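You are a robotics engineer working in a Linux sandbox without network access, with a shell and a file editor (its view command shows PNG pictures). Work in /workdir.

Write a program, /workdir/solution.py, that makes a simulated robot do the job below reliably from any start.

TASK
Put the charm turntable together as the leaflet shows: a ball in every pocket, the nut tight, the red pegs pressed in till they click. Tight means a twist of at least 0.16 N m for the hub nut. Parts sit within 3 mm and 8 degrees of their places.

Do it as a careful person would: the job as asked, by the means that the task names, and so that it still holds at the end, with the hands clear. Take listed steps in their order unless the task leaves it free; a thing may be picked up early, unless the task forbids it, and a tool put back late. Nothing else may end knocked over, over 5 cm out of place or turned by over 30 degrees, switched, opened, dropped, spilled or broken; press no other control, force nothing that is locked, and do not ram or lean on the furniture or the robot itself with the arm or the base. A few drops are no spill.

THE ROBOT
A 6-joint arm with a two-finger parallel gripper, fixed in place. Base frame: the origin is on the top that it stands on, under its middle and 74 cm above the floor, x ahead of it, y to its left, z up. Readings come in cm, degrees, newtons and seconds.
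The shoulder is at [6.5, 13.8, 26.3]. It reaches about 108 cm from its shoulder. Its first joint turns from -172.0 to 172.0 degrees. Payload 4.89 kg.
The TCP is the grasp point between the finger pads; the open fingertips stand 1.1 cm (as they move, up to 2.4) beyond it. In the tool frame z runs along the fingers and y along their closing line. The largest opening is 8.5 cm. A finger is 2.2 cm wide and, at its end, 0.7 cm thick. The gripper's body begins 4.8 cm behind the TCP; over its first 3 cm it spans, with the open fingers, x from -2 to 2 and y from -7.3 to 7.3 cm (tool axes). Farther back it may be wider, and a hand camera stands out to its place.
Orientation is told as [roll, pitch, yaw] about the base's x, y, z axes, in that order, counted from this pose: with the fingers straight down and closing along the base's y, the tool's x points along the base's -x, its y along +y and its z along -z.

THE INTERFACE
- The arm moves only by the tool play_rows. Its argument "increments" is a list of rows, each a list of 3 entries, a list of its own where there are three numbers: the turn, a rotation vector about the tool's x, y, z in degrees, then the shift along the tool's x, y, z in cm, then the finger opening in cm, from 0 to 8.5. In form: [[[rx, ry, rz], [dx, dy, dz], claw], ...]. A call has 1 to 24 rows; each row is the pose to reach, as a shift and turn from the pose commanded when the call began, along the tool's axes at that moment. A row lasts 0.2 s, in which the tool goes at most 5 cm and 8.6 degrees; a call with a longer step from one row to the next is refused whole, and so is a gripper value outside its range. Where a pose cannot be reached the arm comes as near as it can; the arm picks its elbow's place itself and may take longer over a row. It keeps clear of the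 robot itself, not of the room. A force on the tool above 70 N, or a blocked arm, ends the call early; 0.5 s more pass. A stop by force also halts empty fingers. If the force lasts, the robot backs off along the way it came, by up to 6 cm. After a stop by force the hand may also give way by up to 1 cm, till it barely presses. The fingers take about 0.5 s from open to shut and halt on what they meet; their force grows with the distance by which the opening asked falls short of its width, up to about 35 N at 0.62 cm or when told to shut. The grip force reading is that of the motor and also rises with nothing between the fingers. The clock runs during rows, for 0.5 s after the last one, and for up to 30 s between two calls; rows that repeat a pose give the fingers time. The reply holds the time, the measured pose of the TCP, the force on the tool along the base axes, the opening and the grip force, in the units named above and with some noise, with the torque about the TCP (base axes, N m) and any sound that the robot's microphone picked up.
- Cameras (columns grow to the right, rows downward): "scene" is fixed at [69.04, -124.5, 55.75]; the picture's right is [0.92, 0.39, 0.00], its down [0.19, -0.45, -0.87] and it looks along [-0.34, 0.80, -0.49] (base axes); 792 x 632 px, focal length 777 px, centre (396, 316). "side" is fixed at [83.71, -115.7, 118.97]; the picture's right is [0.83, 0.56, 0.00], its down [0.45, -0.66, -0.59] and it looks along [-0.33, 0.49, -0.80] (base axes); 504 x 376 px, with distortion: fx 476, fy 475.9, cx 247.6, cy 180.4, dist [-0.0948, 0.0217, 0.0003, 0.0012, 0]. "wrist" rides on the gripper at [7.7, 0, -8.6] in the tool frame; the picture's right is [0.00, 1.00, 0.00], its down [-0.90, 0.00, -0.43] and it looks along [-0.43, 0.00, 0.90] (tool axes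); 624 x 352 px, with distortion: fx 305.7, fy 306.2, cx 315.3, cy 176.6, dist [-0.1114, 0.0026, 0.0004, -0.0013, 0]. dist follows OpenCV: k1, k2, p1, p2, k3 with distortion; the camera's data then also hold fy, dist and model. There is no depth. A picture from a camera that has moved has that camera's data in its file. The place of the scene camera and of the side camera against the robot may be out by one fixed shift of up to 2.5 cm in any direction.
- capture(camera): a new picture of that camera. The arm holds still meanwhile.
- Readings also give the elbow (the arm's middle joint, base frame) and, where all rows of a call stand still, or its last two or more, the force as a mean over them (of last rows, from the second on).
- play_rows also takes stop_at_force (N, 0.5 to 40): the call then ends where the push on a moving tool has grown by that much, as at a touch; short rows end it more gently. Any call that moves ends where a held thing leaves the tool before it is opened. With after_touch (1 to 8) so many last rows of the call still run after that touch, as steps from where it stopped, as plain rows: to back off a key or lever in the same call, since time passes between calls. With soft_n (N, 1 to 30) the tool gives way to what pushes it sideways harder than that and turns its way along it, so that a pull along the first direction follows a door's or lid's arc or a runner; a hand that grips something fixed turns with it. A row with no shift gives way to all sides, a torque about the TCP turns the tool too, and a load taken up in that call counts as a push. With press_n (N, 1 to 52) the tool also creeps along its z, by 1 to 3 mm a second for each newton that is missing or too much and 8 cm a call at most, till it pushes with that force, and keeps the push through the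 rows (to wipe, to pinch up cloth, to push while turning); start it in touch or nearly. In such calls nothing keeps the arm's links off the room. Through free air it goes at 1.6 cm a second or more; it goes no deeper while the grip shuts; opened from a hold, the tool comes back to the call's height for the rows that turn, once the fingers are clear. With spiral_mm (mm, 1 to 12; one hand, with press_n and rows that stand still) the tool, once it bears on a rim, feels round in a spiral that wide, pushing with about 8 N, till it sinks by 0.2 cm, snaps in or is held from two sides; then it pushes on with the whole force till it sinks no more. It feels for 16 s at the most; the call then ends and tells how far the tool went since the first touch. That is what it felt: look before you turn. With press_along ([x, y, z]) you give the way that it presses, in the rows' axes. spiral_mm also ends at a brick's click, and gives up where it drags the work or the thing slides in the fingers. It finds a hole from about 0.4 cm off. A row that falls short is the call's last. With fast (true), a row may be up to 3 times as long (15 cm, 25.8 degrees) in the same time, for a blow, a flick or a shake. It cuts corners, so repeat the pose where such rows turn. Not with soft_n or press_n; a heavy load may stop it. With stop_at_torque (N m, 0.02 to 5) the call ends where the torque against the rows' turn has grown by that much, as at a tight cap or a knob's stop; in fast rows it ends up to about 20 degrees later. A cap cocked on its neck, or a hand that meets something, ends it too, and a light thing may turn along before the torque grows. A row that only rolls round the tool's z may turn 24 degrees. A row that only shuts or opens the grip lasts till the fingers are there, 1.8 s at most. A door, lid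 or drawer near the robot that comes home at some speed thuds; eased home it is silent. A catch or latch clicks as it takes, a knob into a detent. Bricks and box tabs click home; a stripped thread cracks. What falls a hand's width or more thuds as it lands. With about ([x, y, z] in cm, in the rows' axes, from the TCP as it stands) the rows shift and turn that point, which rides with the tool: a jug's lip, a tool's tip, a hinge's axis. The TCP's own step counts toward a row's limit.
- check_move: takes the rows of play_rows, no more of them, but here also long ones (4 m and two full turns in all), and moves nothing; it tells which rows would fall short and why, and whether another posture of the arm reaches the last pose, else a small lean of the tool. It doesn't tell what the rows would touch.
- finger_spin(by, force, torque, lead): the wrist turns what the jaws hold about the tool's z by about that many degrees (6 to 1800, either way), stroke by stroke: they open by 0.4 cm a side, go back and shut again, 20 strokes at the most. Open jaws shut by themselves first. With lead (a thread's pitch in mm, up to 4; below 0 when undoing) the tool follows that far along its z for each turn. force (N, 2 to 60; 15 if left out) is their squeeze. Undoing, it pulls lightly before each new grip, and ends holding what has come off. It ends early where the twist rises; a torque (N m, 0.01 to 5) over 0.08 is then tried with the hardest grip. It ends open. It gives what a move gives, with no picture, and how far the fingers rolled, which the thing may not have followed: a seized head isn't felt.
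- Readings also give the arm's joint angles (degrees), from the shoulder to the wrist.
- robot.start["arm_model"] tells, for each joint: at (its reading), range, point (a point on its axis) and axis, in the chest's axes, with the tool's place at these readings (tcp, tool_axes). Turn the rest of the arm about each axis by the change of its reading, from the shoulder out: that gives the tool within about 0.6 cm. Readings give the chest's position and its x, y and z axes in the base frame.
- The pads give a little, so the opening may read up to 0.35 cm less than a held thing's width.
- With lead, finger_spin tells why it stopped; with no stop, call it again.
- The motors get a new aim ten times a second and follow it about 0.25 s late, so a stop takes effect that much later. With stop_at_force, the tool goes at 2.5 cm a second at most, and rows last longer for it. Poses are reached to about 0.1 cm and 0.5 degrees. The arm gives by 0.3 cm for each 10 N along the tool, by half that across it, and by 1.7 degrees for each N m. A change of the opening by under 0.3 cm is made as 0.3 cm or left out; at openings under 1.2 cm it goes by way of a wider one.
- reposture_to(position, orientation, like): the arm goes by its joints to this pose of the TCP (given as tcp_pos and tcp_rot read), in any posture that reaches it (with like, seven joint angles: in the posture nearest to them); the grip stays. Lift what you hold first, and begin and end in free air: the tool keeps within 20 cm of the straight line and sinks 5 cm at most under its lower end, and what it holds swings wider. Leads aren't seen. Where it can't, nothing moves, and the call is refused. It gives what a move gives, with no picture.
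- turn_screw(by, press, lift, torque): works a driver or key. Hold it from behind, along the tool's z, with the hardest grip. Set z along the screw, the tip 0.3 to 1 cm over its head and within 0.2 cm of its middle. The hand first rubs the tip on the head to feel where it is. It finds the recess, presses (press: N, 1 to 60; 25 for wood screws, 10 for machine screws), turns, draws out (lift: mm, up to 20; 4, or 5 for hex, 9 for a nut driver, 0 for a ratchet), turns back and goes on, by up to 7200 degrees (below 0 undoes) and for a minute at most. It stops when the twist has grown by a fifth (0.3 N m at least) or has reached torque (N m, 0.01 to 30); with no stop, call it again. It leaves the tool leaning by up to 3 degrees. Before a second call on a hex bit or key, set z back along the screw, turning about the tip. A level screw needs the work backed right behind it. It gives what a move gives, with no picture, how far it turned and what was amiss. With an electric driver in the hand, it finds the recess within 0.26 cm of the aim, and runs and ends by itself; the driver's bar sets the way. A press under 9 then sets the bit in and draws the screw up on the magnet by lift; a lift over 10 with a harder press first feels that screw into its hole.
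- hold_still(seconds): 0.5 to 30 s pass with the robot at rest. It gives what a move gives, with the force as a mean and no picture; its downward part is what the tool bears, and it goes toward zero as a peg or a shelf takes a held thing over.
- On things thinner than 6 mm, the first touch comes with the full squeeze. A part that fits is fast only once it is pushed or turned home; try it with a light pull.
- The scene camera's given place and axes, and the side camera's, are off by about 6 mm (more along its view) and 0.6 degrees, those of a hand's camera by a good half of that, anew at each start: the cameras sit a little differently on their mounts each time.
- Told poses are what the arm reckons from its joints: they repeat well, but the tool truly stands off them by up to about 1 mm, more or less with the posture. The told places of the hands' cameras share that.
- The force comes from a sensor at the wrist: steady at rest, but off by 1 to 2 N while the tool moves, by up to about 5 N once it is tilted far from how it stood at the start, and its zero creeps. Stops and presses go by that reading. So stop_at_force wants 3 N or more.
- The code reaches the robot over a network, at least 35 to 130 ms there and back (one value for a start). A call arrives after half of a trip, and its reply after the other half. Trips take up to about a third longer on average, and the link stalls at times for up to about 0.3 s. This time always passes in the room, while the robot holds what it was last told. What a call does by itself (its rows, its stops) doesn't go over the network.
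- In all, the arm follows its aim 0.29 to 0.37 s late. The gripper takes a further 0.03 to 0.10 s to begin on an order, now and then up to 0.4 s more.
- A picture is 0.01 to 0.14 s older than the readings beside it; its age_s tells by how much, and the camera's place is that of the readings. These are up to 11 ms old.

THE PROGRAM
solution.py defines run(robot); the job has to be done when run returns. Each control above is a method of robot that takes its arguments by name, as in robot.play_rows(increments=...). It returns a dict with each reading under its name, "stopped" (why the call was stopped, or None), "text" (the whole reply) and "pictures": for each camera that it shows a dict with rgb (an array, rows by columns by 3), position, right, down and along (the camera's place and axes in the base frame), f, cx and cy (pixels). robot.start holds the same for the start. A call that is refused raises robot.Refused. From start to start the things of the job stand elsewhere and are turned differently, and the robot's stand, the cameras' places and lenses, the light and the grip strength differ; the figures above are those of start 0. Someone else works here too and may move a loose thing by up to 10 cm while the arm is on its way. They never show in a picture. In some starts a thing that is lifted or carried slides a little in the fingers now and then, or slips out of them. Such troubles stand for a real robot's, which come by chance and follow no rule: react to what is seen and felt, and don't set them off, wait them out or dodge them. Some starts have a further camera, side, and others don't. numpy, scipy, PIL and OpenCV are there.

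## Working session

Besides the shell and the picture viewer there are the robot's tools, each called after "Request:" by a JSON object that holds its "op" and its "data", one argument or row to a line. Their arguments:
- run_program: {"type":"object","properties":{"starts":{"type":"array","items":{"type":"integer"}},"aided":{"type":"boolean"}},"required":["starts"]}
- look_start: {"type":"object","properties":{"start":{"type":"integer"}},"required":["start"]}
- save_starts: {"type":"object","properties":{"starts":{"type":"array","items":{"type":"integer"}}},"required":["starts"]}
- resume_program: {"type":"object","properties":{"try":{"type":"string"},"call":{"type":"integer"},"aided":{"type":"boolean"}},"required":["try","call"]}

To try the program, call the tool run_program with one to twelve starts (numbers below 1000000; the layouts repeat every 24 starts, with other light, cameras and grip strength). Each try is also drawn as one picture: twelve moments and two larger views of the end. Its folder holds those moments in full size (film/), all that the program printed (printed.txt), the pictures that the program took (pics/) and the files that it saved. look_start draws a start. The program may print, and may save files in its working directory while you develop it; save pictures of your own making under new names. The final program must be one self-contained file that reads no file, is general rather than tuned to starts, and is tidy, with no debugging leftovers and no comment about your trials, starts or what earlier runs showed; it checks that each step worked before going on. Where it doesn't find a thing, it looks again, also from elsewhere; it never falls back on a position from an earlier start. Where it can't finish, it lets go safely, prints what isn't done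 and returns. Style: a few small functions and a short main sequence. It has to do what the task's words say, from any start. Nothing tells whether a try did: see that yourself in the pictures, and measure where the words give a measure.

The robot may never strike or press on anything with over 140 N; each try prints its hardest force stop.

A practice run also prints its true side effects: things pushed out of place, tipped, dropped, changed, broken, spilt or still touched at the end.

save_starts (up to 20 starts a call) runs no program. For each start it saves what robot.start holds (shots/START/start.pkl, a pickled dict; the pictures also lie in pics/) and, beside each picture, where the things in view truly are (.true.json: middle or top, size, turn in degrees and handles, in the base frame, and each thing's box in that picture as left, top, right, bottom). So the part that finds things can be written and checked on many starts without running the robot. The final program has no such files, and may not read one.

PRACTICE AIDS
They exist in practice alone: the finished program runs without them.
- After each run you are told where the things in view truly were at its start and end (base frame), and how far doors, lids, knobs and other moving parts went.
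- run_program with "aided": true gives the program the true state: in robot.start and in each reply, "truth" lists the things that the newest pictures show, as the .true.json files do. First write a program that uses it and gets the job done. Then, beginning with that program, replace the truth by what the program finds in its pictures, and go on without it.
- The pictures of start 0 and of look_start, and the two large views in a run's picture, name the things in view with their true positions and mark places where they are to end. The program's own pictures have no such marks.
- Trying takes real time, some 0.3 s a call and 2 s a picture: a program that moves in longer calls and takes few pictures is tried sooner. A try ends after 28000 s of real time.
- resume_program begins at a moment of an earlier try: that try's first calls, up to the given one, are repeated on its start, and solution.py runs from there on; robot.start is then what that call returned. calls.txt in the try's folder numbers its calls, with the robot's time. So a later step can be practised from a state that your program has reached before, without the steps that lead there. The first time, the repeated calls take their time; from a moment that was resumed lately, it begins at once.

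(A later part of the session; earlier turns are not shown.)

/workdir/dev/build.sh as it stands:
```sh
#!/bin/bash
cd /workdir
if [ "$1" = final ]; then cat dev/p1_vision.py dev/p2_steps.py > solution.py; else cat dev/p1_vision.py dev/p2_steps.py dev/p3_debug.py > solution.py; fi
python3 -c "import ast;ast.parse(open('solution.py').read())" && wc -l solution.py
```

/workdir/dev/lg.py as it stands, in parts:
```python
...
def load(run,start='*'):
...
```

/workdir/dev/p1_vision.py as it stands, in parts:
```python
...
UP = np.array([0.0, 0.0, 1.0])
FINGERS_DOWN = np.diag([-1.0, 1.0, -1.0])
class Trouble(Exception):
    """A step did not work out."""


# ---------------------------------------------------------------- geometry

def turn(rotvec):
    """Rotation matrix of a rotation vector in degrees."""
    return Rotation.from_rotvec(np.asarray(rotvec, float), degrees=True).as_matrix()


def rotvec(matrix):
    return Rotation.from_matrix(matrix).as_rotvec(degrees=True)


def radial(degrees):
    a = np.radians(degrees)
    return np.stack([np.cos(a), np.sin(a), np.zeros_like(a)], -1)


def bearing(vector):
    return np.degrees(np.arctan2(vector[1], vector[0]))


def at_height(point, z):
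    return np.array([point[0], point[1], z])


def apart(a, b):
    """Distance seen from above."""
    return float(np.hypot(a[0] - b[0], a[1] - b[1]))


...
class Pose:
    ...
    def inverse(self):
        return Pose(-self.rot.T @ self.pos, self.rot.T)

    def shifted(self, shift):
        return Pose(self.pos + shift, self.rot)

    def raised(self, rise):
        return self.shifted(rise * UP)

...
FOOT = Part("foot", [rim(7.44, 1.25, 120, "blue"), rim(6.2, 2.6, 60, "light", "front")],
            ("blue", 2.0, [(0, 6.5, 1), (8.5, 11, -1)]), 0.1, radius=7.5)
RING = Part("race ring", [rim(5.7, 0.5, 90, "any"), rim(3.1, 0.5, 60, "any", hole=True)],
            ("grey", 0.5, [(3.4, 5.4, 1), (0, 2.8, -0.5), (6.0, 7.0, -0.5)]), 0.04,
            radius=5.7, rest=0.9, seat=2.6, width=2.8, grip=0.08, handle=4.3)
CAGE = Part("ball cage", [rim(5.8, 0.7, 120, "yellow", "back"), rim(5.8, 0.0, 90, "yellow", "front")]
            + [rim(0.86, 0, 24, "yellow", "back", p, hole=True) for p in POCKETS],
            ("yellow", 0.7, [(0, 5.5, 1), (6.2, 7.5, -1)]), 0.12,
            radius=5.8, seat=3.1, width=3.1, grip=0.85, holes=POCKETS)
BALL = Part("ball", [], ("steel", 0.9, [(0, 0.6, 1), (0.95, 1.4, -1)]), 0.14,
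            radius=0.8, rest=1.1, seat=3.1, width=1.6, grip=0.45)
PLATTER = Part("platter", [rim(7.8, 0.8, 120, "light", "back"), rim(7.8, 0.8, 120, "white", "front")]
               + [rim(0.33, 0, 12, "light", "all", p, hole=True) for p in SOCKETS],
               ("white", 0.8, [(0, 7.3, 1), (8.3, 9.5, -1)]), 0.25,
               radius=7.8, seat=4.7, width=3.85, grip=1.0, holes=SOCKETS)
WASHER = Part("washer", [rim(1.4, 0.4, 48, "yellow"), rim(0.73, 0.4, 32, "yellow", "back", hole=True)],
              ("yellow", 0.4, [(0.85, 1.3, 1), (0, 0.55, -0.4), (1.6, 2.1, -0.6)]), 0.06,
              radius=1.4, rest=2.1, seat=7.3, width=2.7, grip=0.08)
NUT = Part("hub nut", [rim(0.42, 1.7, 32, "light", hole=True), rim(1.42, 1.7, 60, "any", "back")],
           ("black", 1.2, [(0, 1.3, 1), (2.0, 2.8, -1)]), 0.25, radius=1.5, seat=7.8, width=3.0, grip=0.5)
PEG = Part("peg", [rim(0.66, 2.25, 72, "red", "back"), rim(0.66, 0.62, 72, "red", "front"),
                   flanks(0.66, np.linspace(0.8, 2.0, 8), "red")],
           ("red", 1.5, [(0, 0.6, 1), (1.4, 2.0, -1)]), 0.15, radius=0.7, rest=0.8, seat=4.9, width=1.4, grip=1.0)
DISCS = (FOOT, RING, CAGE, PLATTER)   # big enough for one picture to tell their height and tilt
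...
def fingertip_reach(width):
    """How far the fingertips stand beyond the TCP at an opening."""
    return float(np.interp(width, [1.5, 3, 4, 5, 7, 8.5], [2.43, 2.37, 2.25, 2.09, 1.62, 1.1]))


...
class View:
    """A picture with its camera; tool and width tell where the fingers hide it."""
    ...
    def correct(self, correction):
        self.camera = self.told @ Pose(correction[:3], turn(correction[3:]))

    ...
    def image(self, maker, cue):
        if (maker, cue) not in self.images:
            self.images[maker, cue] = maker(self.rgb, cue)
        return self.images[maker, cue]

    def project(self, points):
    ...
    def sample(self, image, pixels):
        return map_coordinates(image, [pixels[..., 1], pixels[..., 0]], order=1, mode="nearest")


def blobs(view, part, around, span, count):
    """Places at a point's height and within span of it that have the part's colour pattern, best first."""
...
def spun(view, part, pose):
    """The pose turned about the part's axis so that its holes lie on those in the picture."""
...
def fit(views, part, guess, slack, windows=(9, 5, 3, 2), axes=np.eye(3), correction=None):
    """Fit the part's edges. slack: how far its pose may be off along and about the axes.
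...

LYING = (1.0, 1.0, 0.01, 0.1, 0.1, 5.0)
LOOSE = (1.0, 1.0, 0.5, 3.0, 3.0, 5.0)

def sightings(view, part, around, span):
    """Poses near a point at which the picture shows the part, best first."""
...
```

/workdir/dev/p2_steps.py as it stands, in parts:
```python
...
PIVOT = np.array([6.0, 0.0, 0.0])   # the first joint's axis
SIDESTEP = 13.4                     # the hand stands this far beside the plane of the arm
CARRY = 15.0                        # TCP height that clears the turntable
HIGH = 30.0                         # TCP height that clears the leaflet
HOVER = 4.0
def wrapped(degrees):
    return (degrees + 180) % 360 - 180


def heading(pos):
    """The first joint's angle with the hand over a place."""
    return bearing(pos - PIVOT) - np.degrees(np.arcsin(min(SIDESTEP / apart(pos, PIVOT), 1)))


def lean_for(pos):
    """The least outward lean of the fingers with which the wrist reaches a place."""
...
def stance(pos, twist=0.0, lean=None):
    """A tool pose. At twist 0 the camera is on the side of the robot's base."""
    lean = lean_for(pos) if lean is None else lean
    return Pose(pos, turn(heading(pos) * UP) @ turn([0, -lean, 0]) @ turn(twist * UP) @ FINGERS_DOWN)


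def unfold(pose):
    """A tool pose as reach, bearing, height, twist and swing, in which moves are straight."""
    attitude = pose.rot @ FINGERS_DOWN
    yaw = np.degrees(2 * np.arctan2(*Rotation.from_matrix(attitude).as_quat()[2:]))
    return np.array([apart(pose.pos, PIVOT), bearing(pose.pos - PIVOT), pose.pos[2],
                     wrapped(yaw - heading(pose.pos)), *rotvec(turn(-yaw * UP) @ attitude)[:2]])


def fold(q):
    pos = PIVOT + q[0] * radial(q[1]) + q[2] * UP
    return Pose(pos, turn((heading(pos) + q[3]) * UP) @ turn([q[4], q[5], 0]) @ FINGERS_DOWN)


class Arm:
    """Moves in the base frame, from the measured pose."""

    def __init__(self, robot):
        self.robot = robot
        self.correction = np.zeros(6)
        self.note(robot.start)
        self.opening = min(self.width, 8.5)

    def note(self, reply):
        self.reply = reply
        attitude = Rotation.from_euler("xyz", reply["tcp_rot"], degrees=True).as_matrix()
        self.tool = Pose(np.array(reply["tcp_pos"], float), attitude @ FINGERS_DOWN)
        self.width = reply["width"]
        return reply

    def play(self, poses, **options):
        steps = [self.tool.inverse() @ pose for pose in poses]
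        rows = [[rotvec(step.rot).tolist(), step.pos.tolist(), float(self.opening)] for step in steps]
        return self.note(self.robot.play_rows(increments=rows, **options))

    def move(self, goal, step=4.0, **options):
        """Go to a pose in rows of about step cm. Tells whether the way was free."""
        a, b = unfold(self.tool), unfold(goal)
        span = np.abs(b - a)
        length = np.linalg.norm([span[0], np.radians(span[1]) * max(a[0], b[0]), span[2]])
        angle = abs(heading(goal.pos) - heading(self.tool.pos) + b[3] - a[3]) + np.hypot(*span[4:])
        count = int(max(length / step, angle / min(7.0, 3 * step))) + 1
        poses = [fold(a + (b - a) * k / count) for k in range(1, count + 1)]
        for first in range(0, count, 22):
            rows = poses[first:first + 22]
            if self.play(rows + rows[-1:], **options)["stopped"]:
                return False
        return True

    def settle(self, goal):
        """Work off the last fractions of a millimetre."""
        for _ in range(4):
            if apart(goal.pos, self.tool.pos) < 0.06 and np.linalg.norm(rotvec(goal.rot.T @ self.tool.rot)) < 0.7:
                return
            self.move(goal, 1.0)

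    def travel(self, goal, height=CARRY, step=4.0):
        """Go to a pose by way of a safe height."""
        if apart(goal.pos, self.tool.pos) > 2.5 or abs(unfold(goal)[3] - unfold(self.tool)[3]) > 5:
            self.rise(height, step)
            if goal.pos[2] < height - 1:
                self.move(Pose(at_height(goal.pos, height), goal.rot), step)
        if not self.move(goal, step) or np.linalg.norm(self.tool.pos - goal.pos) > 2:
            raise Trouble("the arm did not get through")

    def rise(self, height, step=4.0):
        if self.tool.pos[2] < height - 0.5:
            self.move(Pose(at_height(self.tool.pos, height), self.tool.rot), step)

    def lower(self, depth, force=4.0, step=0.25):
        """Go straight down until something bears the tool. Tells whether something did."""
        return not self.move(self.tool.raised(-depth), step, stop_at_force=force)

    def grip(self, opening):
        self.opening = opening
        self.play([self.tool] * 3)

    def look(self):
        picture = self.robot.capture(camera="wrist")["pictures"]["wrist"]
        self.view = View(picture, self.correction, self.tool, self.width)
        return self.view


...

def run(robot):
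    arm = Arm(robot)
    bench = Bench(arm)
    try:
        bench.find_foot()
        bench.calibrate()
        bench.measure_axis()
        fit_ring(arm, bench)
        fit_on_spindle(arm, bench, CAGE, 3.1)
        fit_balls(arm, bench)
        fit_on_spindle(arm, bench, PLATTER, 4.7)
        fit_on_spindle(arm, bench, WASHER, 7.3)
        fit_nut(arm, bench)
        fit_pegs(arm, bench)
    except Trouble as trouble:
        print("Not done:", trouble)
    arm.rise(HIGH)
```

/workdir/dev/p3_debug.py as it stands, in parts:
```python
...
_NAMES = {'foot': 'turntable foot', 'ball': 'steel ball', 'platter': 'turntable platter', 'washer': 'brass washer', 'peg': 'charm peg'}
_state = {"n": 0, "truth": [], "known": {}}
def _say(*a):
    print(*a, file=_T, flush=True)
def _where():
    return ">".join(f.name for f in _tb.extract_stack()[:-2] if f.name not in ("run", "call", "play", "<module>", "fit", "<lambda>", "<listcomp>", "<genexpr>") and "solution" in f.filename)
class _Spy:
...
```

```bash
cd /workdir && python3 - <<'EOF'
s=open('dev/p2_old.py').read()
head=s[:s.index('class Arm:')]
head=head.replace('''SIDESTEP = 13.4 ''','''PLATE = ((-14, -21.6), (15.2, 13.5))  # corners of the robot's stand, which overhangs the bench
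SIDESTEP = 13.4 ''')
body='''class Arm:
    """Moves in the base frame, from the measured pose, and minds what the fingers hold."""

    def __init__(self, robot):
        self.robot = robot
        self.correction = np.zeros(6)   # of the wrist camera's place
        self.load = None                # the part in the fingers
        self.hold = None                # its pose in the tool frame
        self.trail = []                 # the poses by which it was lifted
        self.note(robot.start)
        self.opening = min(self.width, 8.5)

    def note(self, reply):
        self.reply = reply
        attitude = Rotation.from_euler("xyz", reply["tcp_rot"], degrees=True).as_matrix()
        self.tool = Pose(np.array(reply["tcp_pos"], float), attitude @ FINGERS_DOWN)
        self.width = reply["width"]
        return reply

    @property
    def load_height(self):
        return (self.tool @ self.hold).pos[2]

    def play(self, poses, **options):
        steps = [self.tool.inverse() @ pose for pose in poses]
        rows = [[rotvec(step.rot).tolist(), step.pos.tolist(), float(self.opening)] for step in steps]
        self.note(self.robot.play_rows(increments=rows, **options))
        if self.load and abs(self.width - self.load.width) > 0.4:
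            part, self.load = self.load, None
            raise Trouble(f"the {part.name} is not in the fingers")
        return self.reply

    def move(self, goal, step=4.0, **options):
        """Go to a pose in rows of about step cm. Tells whether the way was free."""
        a, b = unfold(self.tool), unfold(goal)
        span = np.abs(b - a)
        length = np.linalg.norm([span[0], np.radians(span[1]) * max(a[0], b[0]), span[2]])
        angle = abs(heading(goal.pos) - heading(self.tool.pos) + b[3] - a[3]) + np.hypot(*span[4:])
        count = int(max(length / step, angle / min(7.0, 3 * step))) + 1
        poses = [fold(a + (b - a) * k / count) for k in range(1, count + 1)]
        for first in range(0, count, 22):
            rows = poses[first:first + 22]
            if self.play(rows + rows[-1:], **options)["stopped"]:
                return False
        return True

    def settle(self, goal):
        """Work off the last fractions of a millimetre."""
        for _ in range(4):
            if apart(goal.pos, self.tool.pos) < 0.06 and np.linalg.norm(rotvec(goal.rot.T @ self.tool.rot)) < 0.7:
                return
            self.move(goal, 1.0)

    def travel(self, goal, height=CARRY):
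        """Go to a pose by way of a safe height."""
        step = 2.5 if self.load else 4.0
        if apart(goal.pos, self.tool.pos) > 2.5 or abs(unfold(goal)[3] - unfold(self.tool)[3]) > 5:
            self.rise(height, step)
            if goal.pos[2] < height - 1:
                self.move(Pose(at_height(goal.pos, height), goal.rot), step)
        if not self.move(goal, step) or np.linalg.norm(self.tool.pos - goal.pos) > 2:
            raise Trouble("the arm did not get through")

    def rise(self, height, step=4.0):
        if self.tool.pos[2] < height - 0.5:
            self.move(Pose(at_height(self.tool.pos, height), self.tool.rot), step)

    def lower(self, depth, force=4.0, step=0.25):
        """Go straight down until something bears the tool. Tells whether something did."""
        return not self.move(self.tool.raised(-depth), step, stop_at_force=force)

    def feel_in(self, force, reach):
        """Feel round for a hole and push into it."""
        self.play([self.tool] * 4, press_n=force, spiral_mm=reach, press_along=(-UP @ self.tool.rot).tolist())

    def grip(self, opening):
        self.opening = opening
        self.play([self.tool] * 3)

    def let_go(self, gap=1.3):
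        self.move(self.tool.raised(0.1), 0.5)
        part, self.load = self.load, None
        self.grip(part.width + gap)
        self.rise(CARRY, 2.0)

    def look(self, pose=None):
        """A picture of the wrist camera, from a pose if one is given."""
        if pose:
            self.travel(pose)
        picture = self.robot.capture(camera="wrist")["pictures"]["wrist"]
        return View(picture, self.correction, self.tool, self.width)


# ---------------------------------------------------------------- finding things

def upright(pose, z):
    return Pose(at_height(pose.pos, z), turn(bearing(pose.rot[:, 0]) * UP))


def swing_to(axis, goal):
    """The least rotation that turns one unit vector into another."""
    across = np.cross(axis, goal)
    return turn(across * np.degrees(np.arccos(np.clip(axis @ goal, -1, 1))) / max(np.linalg.norm(across), 1e-9))


def crossing(views, points):
    """The point nearest to the lines of sight through the points."""
    rays = [point - view.camera.pos for view, point in zip(views, points)]
    across = [np.eye(3) - np.outer(ray, ray) / (ray @ ray) for ray in rays]
    return np.linalg.solve(sum(across), sum(matrix @ point for matrix, point in zip(across, points)))


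class Bench:
    """Knows where the turntable stands and finds the parts around it."""

    def __init__(self, arm):
        self.arm = arm
        self.axis = None
        self.overview = []   # pictures of the whole bench
        self.hints = {}      # for each part, places where it may lie

    def turntable_hints(self):
        if self.axis is not None:
            yield self.axis
        fixed = [View(picture) for name, picture in self.arm.robot.start["pictures"].items() if name != "wrist"]
        hits = sorted((hit for view in fixed for hit in blobs(view, FOOT, PIVOT, 90, 2)), key=lambda hit: -hit[0])
        yield from (pos for _, pos in hits if 30 < apart(pos, PIVOT) < 85)
        yield from (PIVOT + 55 * radial(angle) for angle in (0, -30, -60, -90, 30, 60, 90))

    def find_turntable(self):
        """Find it from high up by its uppermost disc. Returns that disc."""
        for hint in self.turntable_hints():
            self.arm.rise(HIGH)
            view = self.arm.look(stance(at_height(hint, HIGH)))
            for disc in (PLATTER, CAGE, FOOT):
                for pose in sightings(view, disc, at_height(hint, disc.seat), 30):
                    if abs(pose.pos[2] - disc.seat) < 1.2:
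                        self.axis = at_height(pose.pos, 0)
                        return disc
        raise Trouble("the turntable was not found")

    def measure_axis(self):
        """From two opposite sides, so that what is left of the camera's error cancels."""
        disc = self.find_turntable()
        views = [self.arm.look(stance(self.axis + (CARRY + disc.seat) * UP, twist)) for twist in (-90, 90)]
        guess = spun(views[0], disc, Pose(self.axis + disc.seat * UP))
        pose, share = fit(views, disc, guess, (1, 1, 0.3, 0.01, 0.01, 5), (14, 9, 5, 3, 2))
        if share < 0.4:
            raise Trouble("the turntable is not where it was")
        self.axis = at_height(pose.pos, 0)

    def calibrate(self):
        """Fit the wrist camera's place to views of the cage from several sides."""
        cage = self.find(CAGE)
        self.hints[CAGE] = [cage.pos]
        views = []
        for twist, x, y, z in ((90, 0, 0, 9), (90, 0, 0, 17), (0, 2, 4, 12), (0, -3, -4, 12), (-90, 0, 0, 17), (-90, 0, 0, 9)):
            views.append(self.arm.look(stance(at_height(cage.pos, z) + turn(heading(cage.pos) * UP) @ [x, y, 0], twist)))
        correction = self.arm.correction.copy()
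        _, share = fit(views, CAGE, upright(cage, 0), (1, 1, 0.01, 0.05, 0.05, 5), (14, 9, 5, 3, 2), correction=correction)
        if share < 0.8:
            raise Trouble("the camera could not be calibrated")
        self.arm.correction = correction
        for view in self.overview:
            view.correct(correction)

    def survey(self, spread):
        """Picture the bench from high up, out along one side of the foot and back along the other."""
        outward = radial(bearing(self.axis - PIVOT))
        self.overview, self.hints = [], {}
        for twist, side, reaches in ((0, spread, (36, 52, 68, 80)), (160, -spread, (80, 64, 48, 34))):
            for reach in reaches:
                place = PIVOT + reach * outward + side * np.cross(UP, outward)
                self.arm.rise(HIGH)
                self.arm.move(stance(at_height(place, HIGH), twist))
                self.overview.append(self.arm.look())

    def is_loose(self, part, pos):
        """Whether a part seen there is within reach and not one that is already fitted."""
        fitted = part in (BALL, PEG) and apart(pos, self.axis) < 8
        return not fitted and 15 < apart(pos, PIVOT) < 103

    def surveyed(self, part, z):
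        """Where the survey shows a part at a height. A small one has to be at the same place in two pictures."""
        seen = [pose.pos for view in self.overview for pose in sightings(view, part, self.axis + z * UP, 55)
                if self.is_loose(part, pose.pos)]
        if part is BALL:
            for other in (CAGE, WASHER):
                lookalikes = self.surveyed(other, other.rest)
                seen = [pos for pos in seen if all(apart(pos, place) > other.radius + 1 for place in lookalikes)]
        groups = [[other for other in seen if apart(pos, other) < 1.0] for pos in seen]
        places = []
        for group in sorted(groups, key=len, reverse=True):
            place = np.mean(group, 0)
            if (len(group) > 1 or part in DISCS) and all(apart(place, other) > 1.5 for other in places):
                places.append(place)
        return places

    def nearest(self, view, part, place):
        """The sighting next to a place, at that height or any other where a part comes to lie."""
        for z in dict.fromkeys((round(place[2], 1), part.rest, 0.0, 3.0, 5.5, 8.0)):
            found = [pose for pose in sightings(view, part, at_height(place, z), 13) if self.is_loose(part, pose.pos)]
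            if found:
                return min(found, key=lambda pose: apart(pose.pos, place))
        return None

    def grasp_pose(self, part, pose):
        """The tool pose at which the fingers hold a part."""
        place = pose.pos
        lean = max((lean_for(at_height(place, z)) for z in (place[2] + 3, CARRY)), key=abs)
        twist = 0.0
        if apart(place, self.axis) < 16 and not lean and not part.handle:
            twist = np.clip(wrapped(bearing(self.axis - place) - heading(place)), -160, 160)
        rot = swing_to(UP, pose.rot[:, 2]) @ stance(place, twist, lean).rot
        pads = pose.place((part.grip + 0.5 + 1.1 * abs(np.sin(np.radians(lean)))) * UP)
        pads += part.handle * np.sign(rot[:, 1] @ (self.axis - place)) * rot[:, 1]
        return Pose(pads - (fingertip_reach(part.width) - 0.5) * rot[:, 2], rot)

    def measure(self, views, part, sighted):
        """A part's pose from its sightings in two views, or None if they do not agree."""
        middle = part.blob[1] * UP
        pose = Pose(crossing(views, [pose.pos + middle for pose in sighted]) - middle, sighted[-1].rot)
        if part.edges:
            pose, share = fit(views, part, pose, LOOSE if part in DISCS else LEVEL, (9, 5, 3, 2))
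            if share < 0.45:
                return None
        support = min((part.rest, 0.0), key=lambda z: abs(z - pose.pos[2]))
        if abs(support - pose.pos[2]) < 0.6 and pose.tilt < 2.5:
            eye = views[-1].camera.pos - middle
            return upright(Pose(eye + (pose.pos - eye) * (eye[2] - support) / (eye[2] - pose.pos[2]), pose.rot), support)
        return pose if 0 < pose.pos[2] < 10 else None

    def close_look(self, part, place):
        """Hover over a place until two views show the part right under the hand."""
        for _ in range(4):
            hover = self.grasp_pose(part, Pose(place)).raised(HOVER)
            above = Pose(at_height(hover.pos, max(CARRY, hover.pos[2])), hover.rot)
            aside = above.shifted(-6 * radial(bearing(hover.rot[:, 0])))
            views = [self.arm.look(pose) for pose in (aside, hover if apart(place, self.axis) > 9 else above)]
            sighted = [pose for view in views if (pose := self.nearest(view, part, place))]
            if not sighted:
                return None
            pose = self.measure(views, part, sighted) if len(sighted) == 2 else None
            if pose and apart(pose.pos, place) < 1.0:
                return pose
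            place = (pose or sighted[-1]).pos
        return None

    def find(self, part):
        """The pose of a loose part, with the hand over it."""
        for spread in (None, 6, 20, -20):
            if spread:
                self.survey(spread)
            if part not in self.hints:
                self.hints[part] = self.surveyed(part, part.rest) or self.surveyed(part, 0.0)
            while self.hints[part]:
                if pose := self.close_look(part, self.hints[part].pop(0)):
                    return pose
        raise Missing(f"the {part.name} was not found")

    def inspect(self, part):
        """A picture of the turntable, and the pose of a part at or near its seat or None."""
        view = self.arm.look(stance(self.axis + (CARRY + min(part.seat, 5)) * UP + 2 * radial(heading(self.axis))))
        return view, next(iter(sightings(view, part, self.axis + part.seat * UP, 3)), None)

    def seated(self, part, pose):
        return (pose is not None and apart(pose.pos, self.axis) < 0.22
                and abs(pose.pos[2] - part.seat) < 0.35 and pose.tilt < 2)

    def free_holes(self, disc):
        """The pockets of the cage or the sockets of the platter that are seen to be empty."""
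        view, pose = self.inspect(disc)
        if not self.seated(disc, pose):
            raise Trouble(f"the {disc.name} is not in its seat")
        filled = glitters if disc is CAGE else is_red
        return [hole for hole in upright(pose, disc.seat).place(disc.holes)
                if not filled(view, hole + (0.1 if disc is CAGE else 1.0) * UP)]


# ---------------------------------------------------------------- handling

def way_out(part, place):
    """The shift that brings a part out from under the robot's stand."""
    away = at_height(place[:2] - np.clip(place[:2], *PLATE), 0)
    return radial(bearing(away)) * max(part.radius + 1 - np.linalg.norm(away), 0)


def take(arm, bench, part):
    """Find a loose part and lift it."""
    arm.rise(CARRY)
    arm.opening = part.width + 1.3
    pose = bench.find(part)
    goal = bench.grasp_pose(part, pose)
    arm.move(Pose(at_height(goal.pos, arm.tool.pos[2]), goal.rot))
    arm.move(goal, 0.5, stop_at_force=5)
    if arm.tool.pos[2] > goal.pos[2] + 0.25:
        raise Trouble(f"the fingers did not get down to the {part.name}")
    arm.load = part
    arm.grip(part.width - 1.0)
    arm.hold = arm.tool.inverse() @ pose
    arm.hold.pos[1] = np.sign(arm.hold.pos[1]) * part.handle
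    arm.trail = [arm.tool, arm.tool.raised(2)]
    if (shift := way_out(part, pose.pos)).any():
        arm.trail[1:] = [arm.tool.raised(3.5), arm.tool.raised(3.5).shifted(shift)]
    for waypoint in arm.trail[1:]:
        arm.move(waypoint, 0.5)


def put_back(arm):
    """Set the part in the fingers down where it was taken from."""
    arm.travel(arm.trail[-1])
    arm.move(arm.trail[1], 0.5)
    arm.lower(arm.tool.pos[2] - arm.trail[0].pos[2], 6)
    arm.let_go()


def measure_hold(arm):
    """See how the part sits in the fingers now, for it may have slid."""
    view, part = arm.look(), arm.load
    slack = (0.3, 0.1, 0.3, 3, 4, 3) if part in DISCS else (0.2, 0.01, 0.01, 0.01, 0.01, 0.01)
    pads = Pose(1.5 * UP)
    for pitch in (0, 6, -6, 12, -12):
        guess = arm.tool @ Pose(pads.pos, turn([0, pitch, 0])) @ pads.inverse() @ arm.hold
        pose, share = fit([view], part, guess, slack, (14, 9, 5, 3, 2) if part in DISCS else (9, 5, 3, 2), axes=arm.tool.rot)
        if share > (0.25 if part is PEG else 0.55):
            arm.hold = arm.tool.inverse() @ pose
            return
    raise Trouble(f"the {part.name} sits askew in the fingers")


def presenting(hold, place, twist):
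    """The tool pose that holds a part upright at a place."""
    rot = stance(place, twist, 0).rot
    rot = swing_to(rot @ hold.rot[:, 2], UP) @ rot
    return Pose(place - rot @ hold.pos, rot)


def bring(arm, place, twist=0.0):
    """Carry the part to a place and line it up there."""
    arm.travel(presenting(arm.hold, place, twist))
    measure_hold(arm)
    arm.settle(presenting(arm.hold, place, twist))


def slide_on(arm):
    """Lower the part along the spindle to its seat."""
    seat = arm.load.seat
    for _ in range(3):
        borne = arm.lower(arm.load_height - seat + 0.6)
        if not borne:
            break
        if arm.load_height < seat + 0.25:
            return
        arm.feel_in(8, 3)
    raise Trouble(f"the {arm.load.name} does not go on the spindle")


def tangential(place, axis):
    """The twist nearest to 0 at which the fingers close roughly along the circle about the axis."""
    twist = (bearing(place - axis) - heading(place) + 90) % 180 - 90
    return twist - np.clip(twist, -25, 25)


# ---------------------------------------------------------------- the steps
# Each one looks first and returns True if its work is done. Else it does a piece of that work.

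def get_ready(arm, bench, part):
    if not arm.correction.any():
        bench.find_turntable()
        bench.calibrate()
    bench.measure_axis()
    return True


def push_ring(arm, bench, ring):
    """Push the ring from outside until it drops over the foot's boss."""
    outward = radial(bearing(ring.pos - bench.axis))
    twist = (bearing(outward) - heading(bench.axis)) % 180 - 90
    start = stance(at_height(ring.pos, 2.75 + fingertip_reach(0)) + 7.0 * outward, twist)
    arm.opening = 0.0
    arm.travel(start.raised(2))
    arm.move(start, 0.3, stop_at_force=4)
    arm.move(Pose(at_height(bench.axis, start.pos[2]) + 6.2 * outward, start.rot), 0.15, stop_at_force=6)
    arm.move(arm.tool.shifted(0.5 * outward))


def fit_ring(arm, bench, part):
    """The ring is held by its wall, so it is laid down off centre, with room for the inner finger."""
    _, ring = bench.inspect(RING)
    if bench.seated(RING, ring):
        return True
    if ring and apart(ring.pos, bench.axis) < 2.5:
        push_ring(arm, bench, ring)
        return False
    take(arm, bench, RING)
    aside = presenting(arm.hold, bench.axis, 0).pos - bench.axis
    bring(arm, bench.axis + 1.4 * radial(bearing(aside)) + 10.3 * UP)
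    if not arm.lower(arm.load_height - 2.2) or arm.load_height > 3.6:
        raise Trouble("the race ring does not come to lie on the foot")
    arm.let_go(0.6)
    return False


def fit_on_spindle(arm, bench, part):
    if bench.seated(part, bench.inspect(part)[1]):
        return True
    take(arm, bench, part)
    bring(arm, bench.axis + 10.3 * UP)
    slide_on(arm)
    arm.let_go()
    return False


def fit_ball(arm, bench, part):
    pockets = bench.free_holes(CAGE)
    if not pockets:
        return True
    take(arm, bench, BALL)
    pocket = min(bench.free_holes(CAGE), key=lambda pocket: apart(pocket, pockets[0]))
    arm.travel(presenting(arm.hold, at_height(pocket, 4.6), tangential(pocket, bench.axis)))
    if not arm.lower(1.9, 3) or arm.load_height > 3.8:
        raise Trouble("the ball does not go into its pocket")
    arm.let_go(0.7)
    return False


def fit_nut(arm, bench, part):
    take(arm, bench, NUT)
    if not bench.seated(PLATTER, bench.inspect(PLATTER)[1]):
        raise Trouble("the platter is not in its seat")
    bring(arm, bench.axis + 10.0 * UP, 70)
    arm.lower(1.7)
    start = arm.tool
    arm.play([start @ Pose(np.zeros(3), turn(7.0 * k * UP)) for k in range(1, 22)], press_n=5)
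    arm.load = None
    for _ in range(4):
        reply = arm.note(arm.robot.finger_spin(by=1800, lead=1.25, torque=0.24))
        if "rose to the torque" in reply["text"]:
            break
    height = arm.load_height
    arm.opening = arm.width
    arm.rise(CARRY, 2.0)
    print("nut", height, bench.inspect(NUT)[1])
    return True


def fit_peg(arm, bench, part):
    sockets = bench.free_holes(PLATTER)
    if not sockets:
        return True
    take(arm, bench, PEG)
    socket = min(bench.free_holes(PLATTER), key=lambda socket: apart(socket, sockets[0]))
    bring(arm, at_height(socket, 6.3), tangential(socket, bench.axis))
    arm.lower(1.4, 4, 0.1)
    touch = arm.load_height
    for _ in range(10):
        arm.move(arm.tool.raised(-0.3), 0.1)
        if "snap" in arm.reply["text"] or arm.reply["contact_force"][2] > 46:
            break
    clicked = "snap" in arm.reply["text"]
    print("peg", round(touch, 2), round(arm.load_height, 2), clicked, arm.reply["contact_force"])
    arm.move(arm.tool.raised(0.03 * arm.reply["contact_force"][2]), 0.2)
    if not clicked:
        raise Trouble("the peg did not click")
    arm.let_go()
    return False


STEPS = [(get_ready, FOOT, 1), (fit_ring, RING, 3), (fit_on_spindle, CAGE, 1), (fit_ball, BALL, 8),
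         (fit_on_spindle, PLATTER, 1), (fit_on_spindle, WASHER, 1), (fit_nut, NUT, 1), (fit_peg, PEG, 4)]


def recover(arm, bench, part):
    """Free the hand, note where the part is likely to lie, and see whether the turntable has moved."""
    if arm.load:
        put_back(arm)
    if part in bench.hints:
        bench.hints[part].insert(0, at_height(arm.tool.pos, part.rest))
    arm.rise(CARRY, 2.0)
    if part is not FOOT:
        bench.measure_axis()


def complete(arm, bench, step, part, rounds):
    """Repeat a step until it is seen to be done. Tells whether it is."""
    troubled = False
    for _ in range(rounds + 7):
        try:
            if troubled:
                recover(arm, bench, part)
            troubled = False
            if step(arm, bench, part):
                return True
        except (Trouble, arm.robot.Refused) as trouble:
            print(f"{part.name}: {trouble}")
            troubled = True
            if isinstance(trouble, Missing):
                break
    return False


def run(robot):
    arm = Arm(robot)
    bench = Bench(arm)
    for k, (step, part, rounds) in enumerate(STEPS):
        if not complete(arm, bench, step, part, rounds):
            print("Not done:", ", ".join(part.name for _, part, _ in STEPS[max(k, 1):]))
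            break
    if arm.load:
        put_back(arm)
    arm.rise(HIGH)
'''
open('dev/p2_steps.py','w').write(head+body)
p='dev/p1_vision.py'; s=open(p).read()
s=s.replace('''    """A step did not work out."""
''','''    """A step did not work out."""


class Missing(Trouble):
    """A part is nowhere to be seen."""
''')
s=s.replace('''LYING = (1.0, 1.0, 0.01, 0.1, 0.1, 5.0)
''','''def is_red(view, point):
    disc = 0.3 * radial(np.arange(0, 360, 30.0))
    return np.median(view.sample(view.image(blob_image, "red"), view.project(point + disc))) > 0.22


LYING = (1.0, 1.0, 0.01, 0.1, 0.1, 5.0)
LEVEL = (1.0, 1.0, 0.5, 0.1, 0.1, 5.0)
''')
open(p,'w').write(s)
p='dev/p3_debug.py'; s=open(p).read()
s=s.replace('''def run(robot):
    np.set_printoptions(suppress=True)''','''_print = print
def print(*a, **k):
    _print(*a, **k)
    if "file" not in k: _say("#####", _state["n"], *a)
def _spy_method(cls, name):
    inner = getattr(cls, name)
    def call(self, *a):
        r = inner(self, *a)
        part = next(x for x in a if isinstance(x, Part)); pose = r[1] if name == "inspect" else r
        if name == "free_holes":
            _say("     free", len(r))
        elif pose is None:
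            _say("    ", name, part.name, None)
        else:
            near = sorted((t for t in _state["truth"] if t["name"] == _NAMES.get(part.name, part.name)), key=lambda t: apart(t["centre"], pose.pos))[:1]
            _say("    ", name, part.name, pose.pos.round(2), f"tilt {pose.tilt:.1f}", [("TRUE", t["centre"], t["foot_top_z"], t["tilt"]) for t in near])
        return r
    setattr(cls, name, call)
for _n in ("inspect", "measure", "free_holes"): _spy_method(Bench, _n)
def run(robot):
    np.set_printoptions(suppress=True)''')
s=s.replace('("run", "call", "play",','("run", "complete", "call", "play",')
open(p,'w').write(s)
EOF
dev/build.sh
```

```text
1011 solution.py
```

Request:
{"op": "run_program", "data": {
  "starts": [0,2,14,35],
  "aided": true
}}

```text
start 0: the program ran to its end; ended at 584 s after 357 calls; force stops 0; side effects: none; picture: runs/019_start0/film.png
truly, at the start (base frame, cm): turntable foot middle [26.9, -49.5, 4.6], turned 98.0 degrees; race ring middle [21.3, -68.1, 1.2], turned 104.0 degrees; ball cage middle [39.8, -67.8, 0.8], turned 88.0 degrees; steel ball middle [45.5, -39.7, 1.9], turned 94.0 degrees; steel ball middle [45.2, -35.5, 1.9], turned 94.0 degrees; steel ball middle [44.9, -31.3, 1.9], turned 94.0 degrees; steel ball middle [44.6, -27.1, 1.9], turned 94.0 degrees; steel ball middle [41.4, -40.0, 1.9], turned 94.0 degrees; steel ball middle [41.0, -35.8, 1.9], turned 94.0 degrees; steel ball middle [40.7, -31.6, 1.9], turned 94.0 degrees; steel ball middle [40.4, -27.4, 1.9], turned 94.0 degrees; turntable platter middle [21.8, -28.1, 1.3], turned 104.0 degrees; brass washer middle [21.9, -80.1, 2.3], turned 90.0 degrees; hub nut middle [40.4, -56.9, 0.9], turned 62.0 degrees; charm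 peg middle [43.4, -80.2, 2.9], turned 90.0 degrees; charm peg middle [38.4, -80.2, 2.9], turned 90.0 degrees
truly, at the end (base frame, cm): turntable foot middle [26.9, -49.5, 4.6], turned 98.0 degrees; race ring middle [26.9, -49.5, 2.9], turned 113.0 degrees; ball cage middle [26.8, -49.4, 3.9], turned 76.0 degrees; steel ball middle [30.6, -47.2, 3.9], turned 30.0 degrees; steel ball middle [23.1, -51.6, 3.9], turned 25.0 degrees; steel ball middle [24.5, -45.7, 3.9], turned 45.0 degrees; steel ball middle [44.4, -27.2, 1.9], turned 95.0 degrees; steel ball middle [31.1, -50.6, 3.9], turned 120.0 degrees; steel ball middle [28.0, -45.1, 3.9], turned 75.0 degrees; steel ball middle [22.6, -48.3, 3.9], turned 114.0 degrees; steel ball middle [40.3, -27.5, 1.9], turned 94.0 degrees; turntable platter middle [21.8, -28.1, 1.3], turned 104.0 degrees; brass washer middle [21.9, -80.1, 2.3], turned 90.0 degrees; hub nut middle [40.6, -56.4, 0.9], turned 60.0 degrees; charm peg middle [43.4, -80.2, 2.9], turned 90.0 degrees; charm peg middle [38.4, -80.2, 2.9], turned 90.0 degrees
ball: the ball cage is not in its seat
ball: the ball is not in the fingers
ball: the ball cage is not in its seat
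ball: the fingers did not get down to the ball
ball: the fingers did not get down to the ball
ball: the fingers did not get down to the ball
ball: the ball cage is not in its seat
ball: the ball cage is not in its seat
ball: the ball cage is not in its seat
Not done: ball, platter, washer, hub nut, peg

start 2: the program ran to its end; ended at 604 s after 382 calls; force stops 0; side effects: none; picture: runs/019_start2/film.png
truly, at the start (base frame, cm): turntable foot middle [22.5, -45.4, 4.6], turned 85.0 degrees; race ring middle [13.5, -63.5, 1.2], turned 118.0 degrees; ball cage middle [33.2, -67.9, 0.8], turned 68.0 degrees; steel ball middle [41.7, -32.0, 1.9], turned 71.0 degrees; steel ball middle [43.0, -28.0, 1.9], turned 71.0 degrees; steel ball middle [44.4, -24.0, 1.9], turned 71.0 degrees; steel ball middle [45.7, -20.1, 1.9], turned 71.0 degrees; steel ball middle [37.7, -30.7, 1.9], turned 71.0 degrees; steel ball middle [39.1, -26.7, 1.9], turned 71.0 degrees; steel ball middle [40.4, -22.7, 1.9], turned 71.0 degrees; steel ball middle [41.7, -18.7, 1.9], turned 71.0 degrees; turntable platter middle [14.2, -27.0, 1.3], turned 92.0 degrees; brass washer middle [24.3, -80.6, 2.3], turned 83.0 degrees; hub nut middle [44.0, -49.2, 0.9], turned 89.0 degrees; charm peg middle [45.6, -83.4, 2.9], turned 83.0 degrees; charm peg middle [40.7, -82.7, 2.9], turned 83.0 degrees
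truly, at the end (base frame, cm): turntable foot middle [22.5, -45.4, 4.6], turned 85.0 degrees; race ring middle [22.5, -45.5, 2.9], turned 130.0 degrees; ball cage middle [22.5, -45.4, 3.9], turned 62.0 degrees; steel ball middle [24.6, -41.4, 3.9], turned 39.0 degrees; steel ball middle [42.6, -28.3, 1.9], turned 68.0 degrees; steel ball middle [21.2, -41.2, 3.9], turned 35.0 degrees; steel ball middle [45.3, -20.4, 1.9], turned 71.0 degrees; steel ball middle [26.7, -44.2, 3.9], turned -4.0 degrees; steel ball middle [20.5, -49.2, 3.9], turned 40.0 degrees; steel ball middle [18.3, -46.6, 3.9], turned -15.0 degrees; steel ball middle [18.6, -43.4, 3.9], turned 59.0 degrees; turntable platter middle [14.2, -27.0, 1.3], turned 92.0 degrees; brass washer middle [24.3, -80.6, 2.3], turned 83.0 degrees; hub nut middle [44.0, -49.2, 0.9], turned 89.0 degrees; charm peg middle [45.6, -83.4, 2.9], turned 83.0 degrees; charm peg middle [40.7, -82.7, 2.9], turned 83.0 degrees
ball: the ball cage is not in its seat
ball: the ball cage is not in its seat
ball: the ball cage is not in its seat
ball: the ball cage is not in its seat
ball: the ball cage is not in its seat
ball: the ball cage is not in its seat
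ball: the ball cage is not in its seat
ball: the ball cage is not in its seat
ball: the arm did not get through
Not done: ball, platter, washer, hub nut, peg

start 14: the program ran to its end; ended at 721 s after 437 calls; force stops 0; side effects: none; picture: runs/019_start14/film.png
truly, at the start (base frame, cm): turntable foot middle [27.5, -47.8, 4.6], turned 91.0 degrees; race ring middle [17.0, -67.2, 1.2], turned 114.0 degrees; ball cage middle [35.8, -64.3, 0.8], turned 104.0 degrees; steel ball middle [43.1, -30.6, 1.9], turned 105.0 degrees; steel ball middle [42.0, -26.5, 1.9], turned 105.0 degrees; steel ball middle [41.0, -22.5, 1.9], turned 105.0 degrees; steel ball middle [39.9, -18.4, 1.9], turned 105.0 degrees; steel ball middle [39.0, -31.7, 1.9], turned 105.0 degrees; steel ball middle [38.0, -27.6, 1.9], turned 105.0 degrees; steel ball middle [36.9, -23.5, 1.9], turned 105.0 degrees; steel ball middle [35.8, -19.5, 1.9], turned 105.0 degrees; turntable platter middle [22.8, -26.1, 1.3], turned 88.0 degrees; brass washer middle [19.3, -80.6, 2.3], turned 71.0 degrees; hub nut middle [38.2, -49.9, 0.9], turned 90.0 degrees; charm peg middle [39.6, -87.5, 2.9], turned 71.0 degrees; charm peg middle [34.9, -85.9, 2.9], turned 71.0 degrees
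truly, at the end (base frame, cm): turntable foot middle [27.5, -47.8, 4.6], turned 91.0 degrees; race ring middle [27.4, -47.9, 2.9], turned 127.0 degrees; ball cage middle [27.5, -47.9, 3.9], turned 100.0 degrees; steel ball middle [30.0, -44.3, 3.9], turned 60.0 degrees; steel ball middle [41.8, -26.7, 1.9], turned 105.0 degrees; steel ball middle [40.7, -22.7, 1.9], turned 104.0 degrees; steel ball middle [23.2, -48.6, 3.9], turned 9.0 degrees; steel ball middle [31.8, -47.1, 3.9], turned 149.0 degrees; steel ball middle [26.7, -43.5, 3.9], turned 83.0 degrees; steel ball middle [25.0, -51.4, 3.9], turned 62.0 degrees; steel ball middle [23.9, -45.3, 3.9], turned 100.0 degrees; turntable platter middle [22.8, -26.1, 1.3], turned 88.0 degrees; brass washer middle [19.3, -80.6, 2.3], turned 71.0 degrees; hub nut middle [35.7, -82.6, 1.5], turned 113.0 degrees; charm peg middle [39.6, -87.6, 2.9], turned 71.0 degrees; charm peg middle [34.9, -85.9, 2.9], turned 71.0 degrees
ball: the ball cage is not in its seat
ball: the ball cage is not in its seat
ball: the ball cage is not in its seat
ball: the fingers did not get down to the ball
ball: the fingers did not get down to the ball
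ball: the fingers did not get down to the ball
ball: the ball cage is not in its seat
ball: the ball is not in the fingers
ball: the ball cage is not in its seat
Not done: ball, platter, washer, hub nut, peg

start 35: the program ran to its end; ended at 473 s after 305 calls; force stops 0; side effects: none; picture: runs/019_start35/film.png
truly, at the start (base frame, cm): turntable foot middle [28.3, 40.9, 4.6], turned -136.0 degrees; race ring middle [48.9, 45.2, 1.2], turned -142.0 degrees; ball cage middle [32.5, 58.9, 0.8], turned -136.0 degrees; steel ball middle [7.8, 40.9, 1.9], turned -112.0 degrees; steel ball middle [6.3, 37.0, 1.9], turned -112.0 degrees; steel ball middle [4.7, 33.1, 1.9], turned -112.0 degrees; steel ball middle [3.2, 29.2, 1.9], turned -112.0 degrees; steel ball middle [11.7, 39.3, 1.9], turned -112.0 degrees; steel ball middle [10.2, 35.4, 1.9], turned -112.0 degrees; steel ball middle [8.6, 31.5, 1.9], turned -112.0 degrees; steel ball middle [7.1, 27.6, 1.9], turned -112.0 degrees; turntable platter middle [17.5, 16.2, 1.3], turned -126.0 degrees; brass washer middle [51.3, 58.6, 2.3], turned -162.0 degrees; hub nut middle [23.4, 52.0, 0.9], turned -113.0 degrees; charm peg middle [44.8, 79.1, 2.9], turned -162.0 degrees; charm peg middle [46.3, 74.3, 2.9], turned -162.0 degrees
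truly, at the end (base frame, cm): turntable foot middle [28.3, 40.9, 4.6], turned -136.0 degrees; race ring middle [28.4, 40.9, 2.9], turned -130.0 degrees; ball cage middle [28.3, 41.0, 3.9], turned -146.0 degrees; steel ball middle [24.6, 38.5, 3.9], turned -115.0 degrees; steel ball middle [32.0, 43.4, 3.9], turned -136.0 degrees; steel ball middle [25.9, 44.6, 3.9], turned -88.0 degrees; steel ball middle [3.4, 29.0, 1.9], turned -112.0 degrees; steel ball middle [24.0, 41.8, 3.9], turned -162.0 degrees; steel ball middle [32.6, 40.1, 3.9], turned -159.0 degrees; steel ball middle [29.2, 45.2, 3.9], turned -118.0 degrees; steel ball middle [7.3, 27.4, 1.9], turned -113.0 degrees; turntable platter middle [17.5, 16.2, 1.3], turned -126.0 degrees; brass washer middle [51.3, 58.6, 2.3], turned -162.0 degrees; hub nut middle [23.4, 52.0, 0.9], turned -113.0 degrees; charm peg middle [44.8, 79.1, 2.9], turned -162.0 degrees; charm peg middle [46.3, 74.3, 2.9], turned -162.0 degrees
ball: the ball cage is not in its seat
ball: the ball cage is not in its seat
ball: the ball cage is not in its seat
ball: the ball cage is not in its seat
ball: the ball cage is not in its seat
ball: the ball cage is not in its seat
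ball: the ball cage is not in its seat
ball: the ball cage is not in its seat
ball: the ball cage is not in its seat
Not done: ball, platter, washer, hub nut, peg
```

```bash
cd /workdir; grep -E "inspect ball cage|#####| measure (ball|hub)" runs/019_start14/trace.txt | cut -c1-150 | sed -n 3,70p
```

```text
     inspect ball cage None
     fit measure ball cage [ 35.78 -64.29   0.01] tilt 0.2 share 0.99 moved [-0.    0.02  0.05] [('TRUE', [35.8, -64.3, 0.8], [0.0, 1.5], 0)] 
     measure ball cage [ 35.78 -64.29   0.  ] tilt 0.0 [('TRUE', [35.8, -64.3, 0.8], [0.0, 1.5], 0)]
     inspect ball cage [ 27.48 -47.84   3.08] tilt 0.3 [('TRUE', [27.5, -47.9, 3.9], [3.1, 4.6], 0)]
     inspect ball cage [ 27.5  -47.83   3.1 ] tilt 0.4 [('TRUE', [27.5, -47.9, 3.9], [3.1, 4.6], 0)]
     measure ball [ 39.01 -31.75   1.1 ] tilt 0.0 [('TRUE', [39.0, -31.7, 1.9], [1.1, 2.7], 0)]
     inspect ball cage [ 27.5  -47.84   3.08] tilt 0.3 [('TRUE', [27.5, -47.9, 3.9], [3.1, 4.6], 0)]
     inspect ball cage [ 27.49 -47.84   3.09] tilt 0.6 [('TRUE', [27.5, -47.9, 3.9], [3.1, 4.6], 0)]
     measure ball [ 43.09 -30.74   1.1 ] tilt 0.0 [('TRUE', [43.0, -30.6, 1.9], [1.1, 2.7], 0)]
     inspect ball cage [ 27.46 -47.83   3.08] tilt 0.4 [('TRUE', [27.5, -47.9, 3.9], [3.1, 4.6], 0)]
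     inspect ball cage [ 27.48 -47.84   3.09] tilt 0.5 [('TRUE', [27.5, -47.9, 3.9], [3.1, 4.6], 0)]
     measure ball [ 37.85 -27.65   1.1 ] tilt 0.0 [('TRUE', [37.9, -27.6, 1.9], [1.1, 2.7], 0)]
     inspect ball cage [ 27.45 -47.83   3.08] tilt 0.5 [('TRUE', [27.5, -47.9, 3.9], [3.1, 4.6], 0)]
     inspect ball cage [ 27.5  -47.84   3.08] tilt 0.6 [('TRUE', [27.5, -47.9, 3.9], [3.1, 4.6], 0)]
     measure ball [ 35.81 -19.52   1.1 ] tilt 0.0 [('TRUE', [35.8, -19.5, 1.9], [1.1, 2.7], 0)]
     inspect ball cage [ 27.5  -47.84   3.11] tilt 0.3 [('TRUE', [27.5, -47.9, 3.9], [3.1, 4.6], 0)]
     inspect ball cage [ 27.51 -47.85   3.12] tilt 0.6 [('TRUE', [27.5, -47.9, 3.9], [3.1, 4.6], 0)]
     measure ball [ 39.93 -18.5    1.1 ] tilt 0.0 [('TRUE', [39.9, -18.5, 1.9], [1.1, 2.7], 0)]
     inspect ball cage [ 27.47 -47.84   3.08] tilt 0.4 [('TRUE', [27.5, -47.9, 3.9], [3.1, 4.6], 0)]
     inspect ball cage [ 27.47 -47.86   3.11] tilt 0.7 [('TRUE', [27.5, -47.9, 3.9], [3.1, 4.6], 0)]
     measure ball [ 36.8  -23.61   1.1 ] tilt 0.0 [('TRUE', [36.9, -23.5, 1.9], [1.1, 2.7], 0)]
     inspect ball cage [ 27.48 -47.87   3.07] tilt 0.2 [('TRUE', [27.5, -47.9, 3.9], [3.1, 4.6], 0)]
     inspect ball cage [ 27.49 -47.85   3.09] tilt 1.0 [('TRUE', [27.5, -47.9, 3.9], [3.1, 4.6], 0)]
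     measure ball [ 40.93 -22.62   1.1 ] tilt 0.0 [('TRUE', [40.9, -22.5, 1.9], [1.1, 2.7], 0)]
     inspect ball cage [ 27.5  -47.87   3.18] tilt 2.0 [('TRUE', [27.5, -47.9, 3.9], [3.1, 4.6], 0)]
##### 238 ball: the ball cage is not in its seat
     inspect ball cage [ 27.46 -47.84   3.16] tilt 1.8 [('TRUE', [27.5, -47.9, 3.9], [3.1, 4.6], 0)]
     measure ball [ 40.91 -22.66   1.1 ] tilt 0.0 [('TRUE', [40.9, -22.6, 1.9], [1.1, 2.8], 4)]
     inspect ball cage [ 27.49 -47.86   3.15] tilt 2.0 [('TRUE', [27.5, -47.9, 3.9], [3.1, 4.6], 0)]
##### 267 ball: the ball cage is not in its seat
     inspect ball cage [ 27.46 -47.86   3.17] tilt 2.5 [('TRUE', [27.5, -47.9, 3.9], [3.1, 4.6], 0)]
##### 284 ball: the ball cage is not in its seat
     inspect ball cage [ 27.49 -47.87   3.19] tilt 1.9 [('TRUE', [27.5, -47.9, 3.9], [3.1, 4.6], 0)]
     measure ball [ 38.11 -49.77   0.  ] tilt 0.0 [('TRUE', [31.8, -47.1, 3.9], [3.1, 4.8], 2)]
     measure ball [ 37.98 -49.81   0.  ] tilt 0.0 [('TRUE', [31.8, -47.1, 3.9], [3.1, 4.8], 2)]
##### 310 ball: the fingers did not get down to the ball
     inspect ball cage [ 27.47 -47.85   3.15] tilt 1.9 [('TRUE', [27.5, -47.9, 3.9], [3.1, 4.6], 0)]
     measure ball [ 38.04 -49.48   0.  ] tilt 0.0 [('TRUE', [31.8, -47.1, 3.9], [3.1, 4.8], 2)]
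##### 328 ball: the fingers did not get down to the ball
     inspect ball cage [ 27.49 -47.86   3.14] tilt 1.7 [('TRUE', [27.5, -47.9, 3.9], [3.1, 4.6], 0)]
     measure ball [ 38.05 -49.05   0.  ] tilt 0.0 [('TRUE', [31.8, -47.1, 3.9], [3.1, 4.8], 2)]
##### 346 ball: the fingers did not get down to the ball
     inspect ball cage [ 27.49 -47.87   3.16] tilt 2.0 [('TRUE', [27.5, -47.9, 3.9], [3.1, 4.6], 0)]
##### 357 ball: the ball cage is not in its seat
     inspect ball cage [ 27.48 -47.85   3.15] tilt 1.3 [('TRUE', [27.5, -47.9, 3.9], [3.1, 4.6], 0)]
     measure ball None
     measure ball [ 38.21 -49.04   0.  ] tilt 0.0 [('TRUE', [31.8, -47.1, 3.9], [3.1, 4.8], 2)]
     measure ball [ 38.02 -49.06   0.  ] tilt 0.0 [('TRUE', [31.8, -47.1, 3.9], [3.1, 4.8], 2)]
##### 384 ball: the ball is not in the fingers
     inspect ball cage [ 27.49 -47.87   3.15] tilt 2.0 [('TRUE', [27.5, -47.9, 3.9], [3.1, 4.6], 0)]
     measure ball [ 40.84 -22.7    1.1 ] tilt 0.0 [('TRUE', [40.8, -22.6, 1.9], [1.0, 2.9], 7)]
     inspect ball cage [ 27.49 -47.89   3.18] tilt 2.9 [('TRUE', [27.5, -47.9, 3.9], [3.1, 4.6], 0)]
##### 429 ball: the ball cage is not in its seat
##### 429 Not done: ball, platter, washer, hub nut, peg
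```

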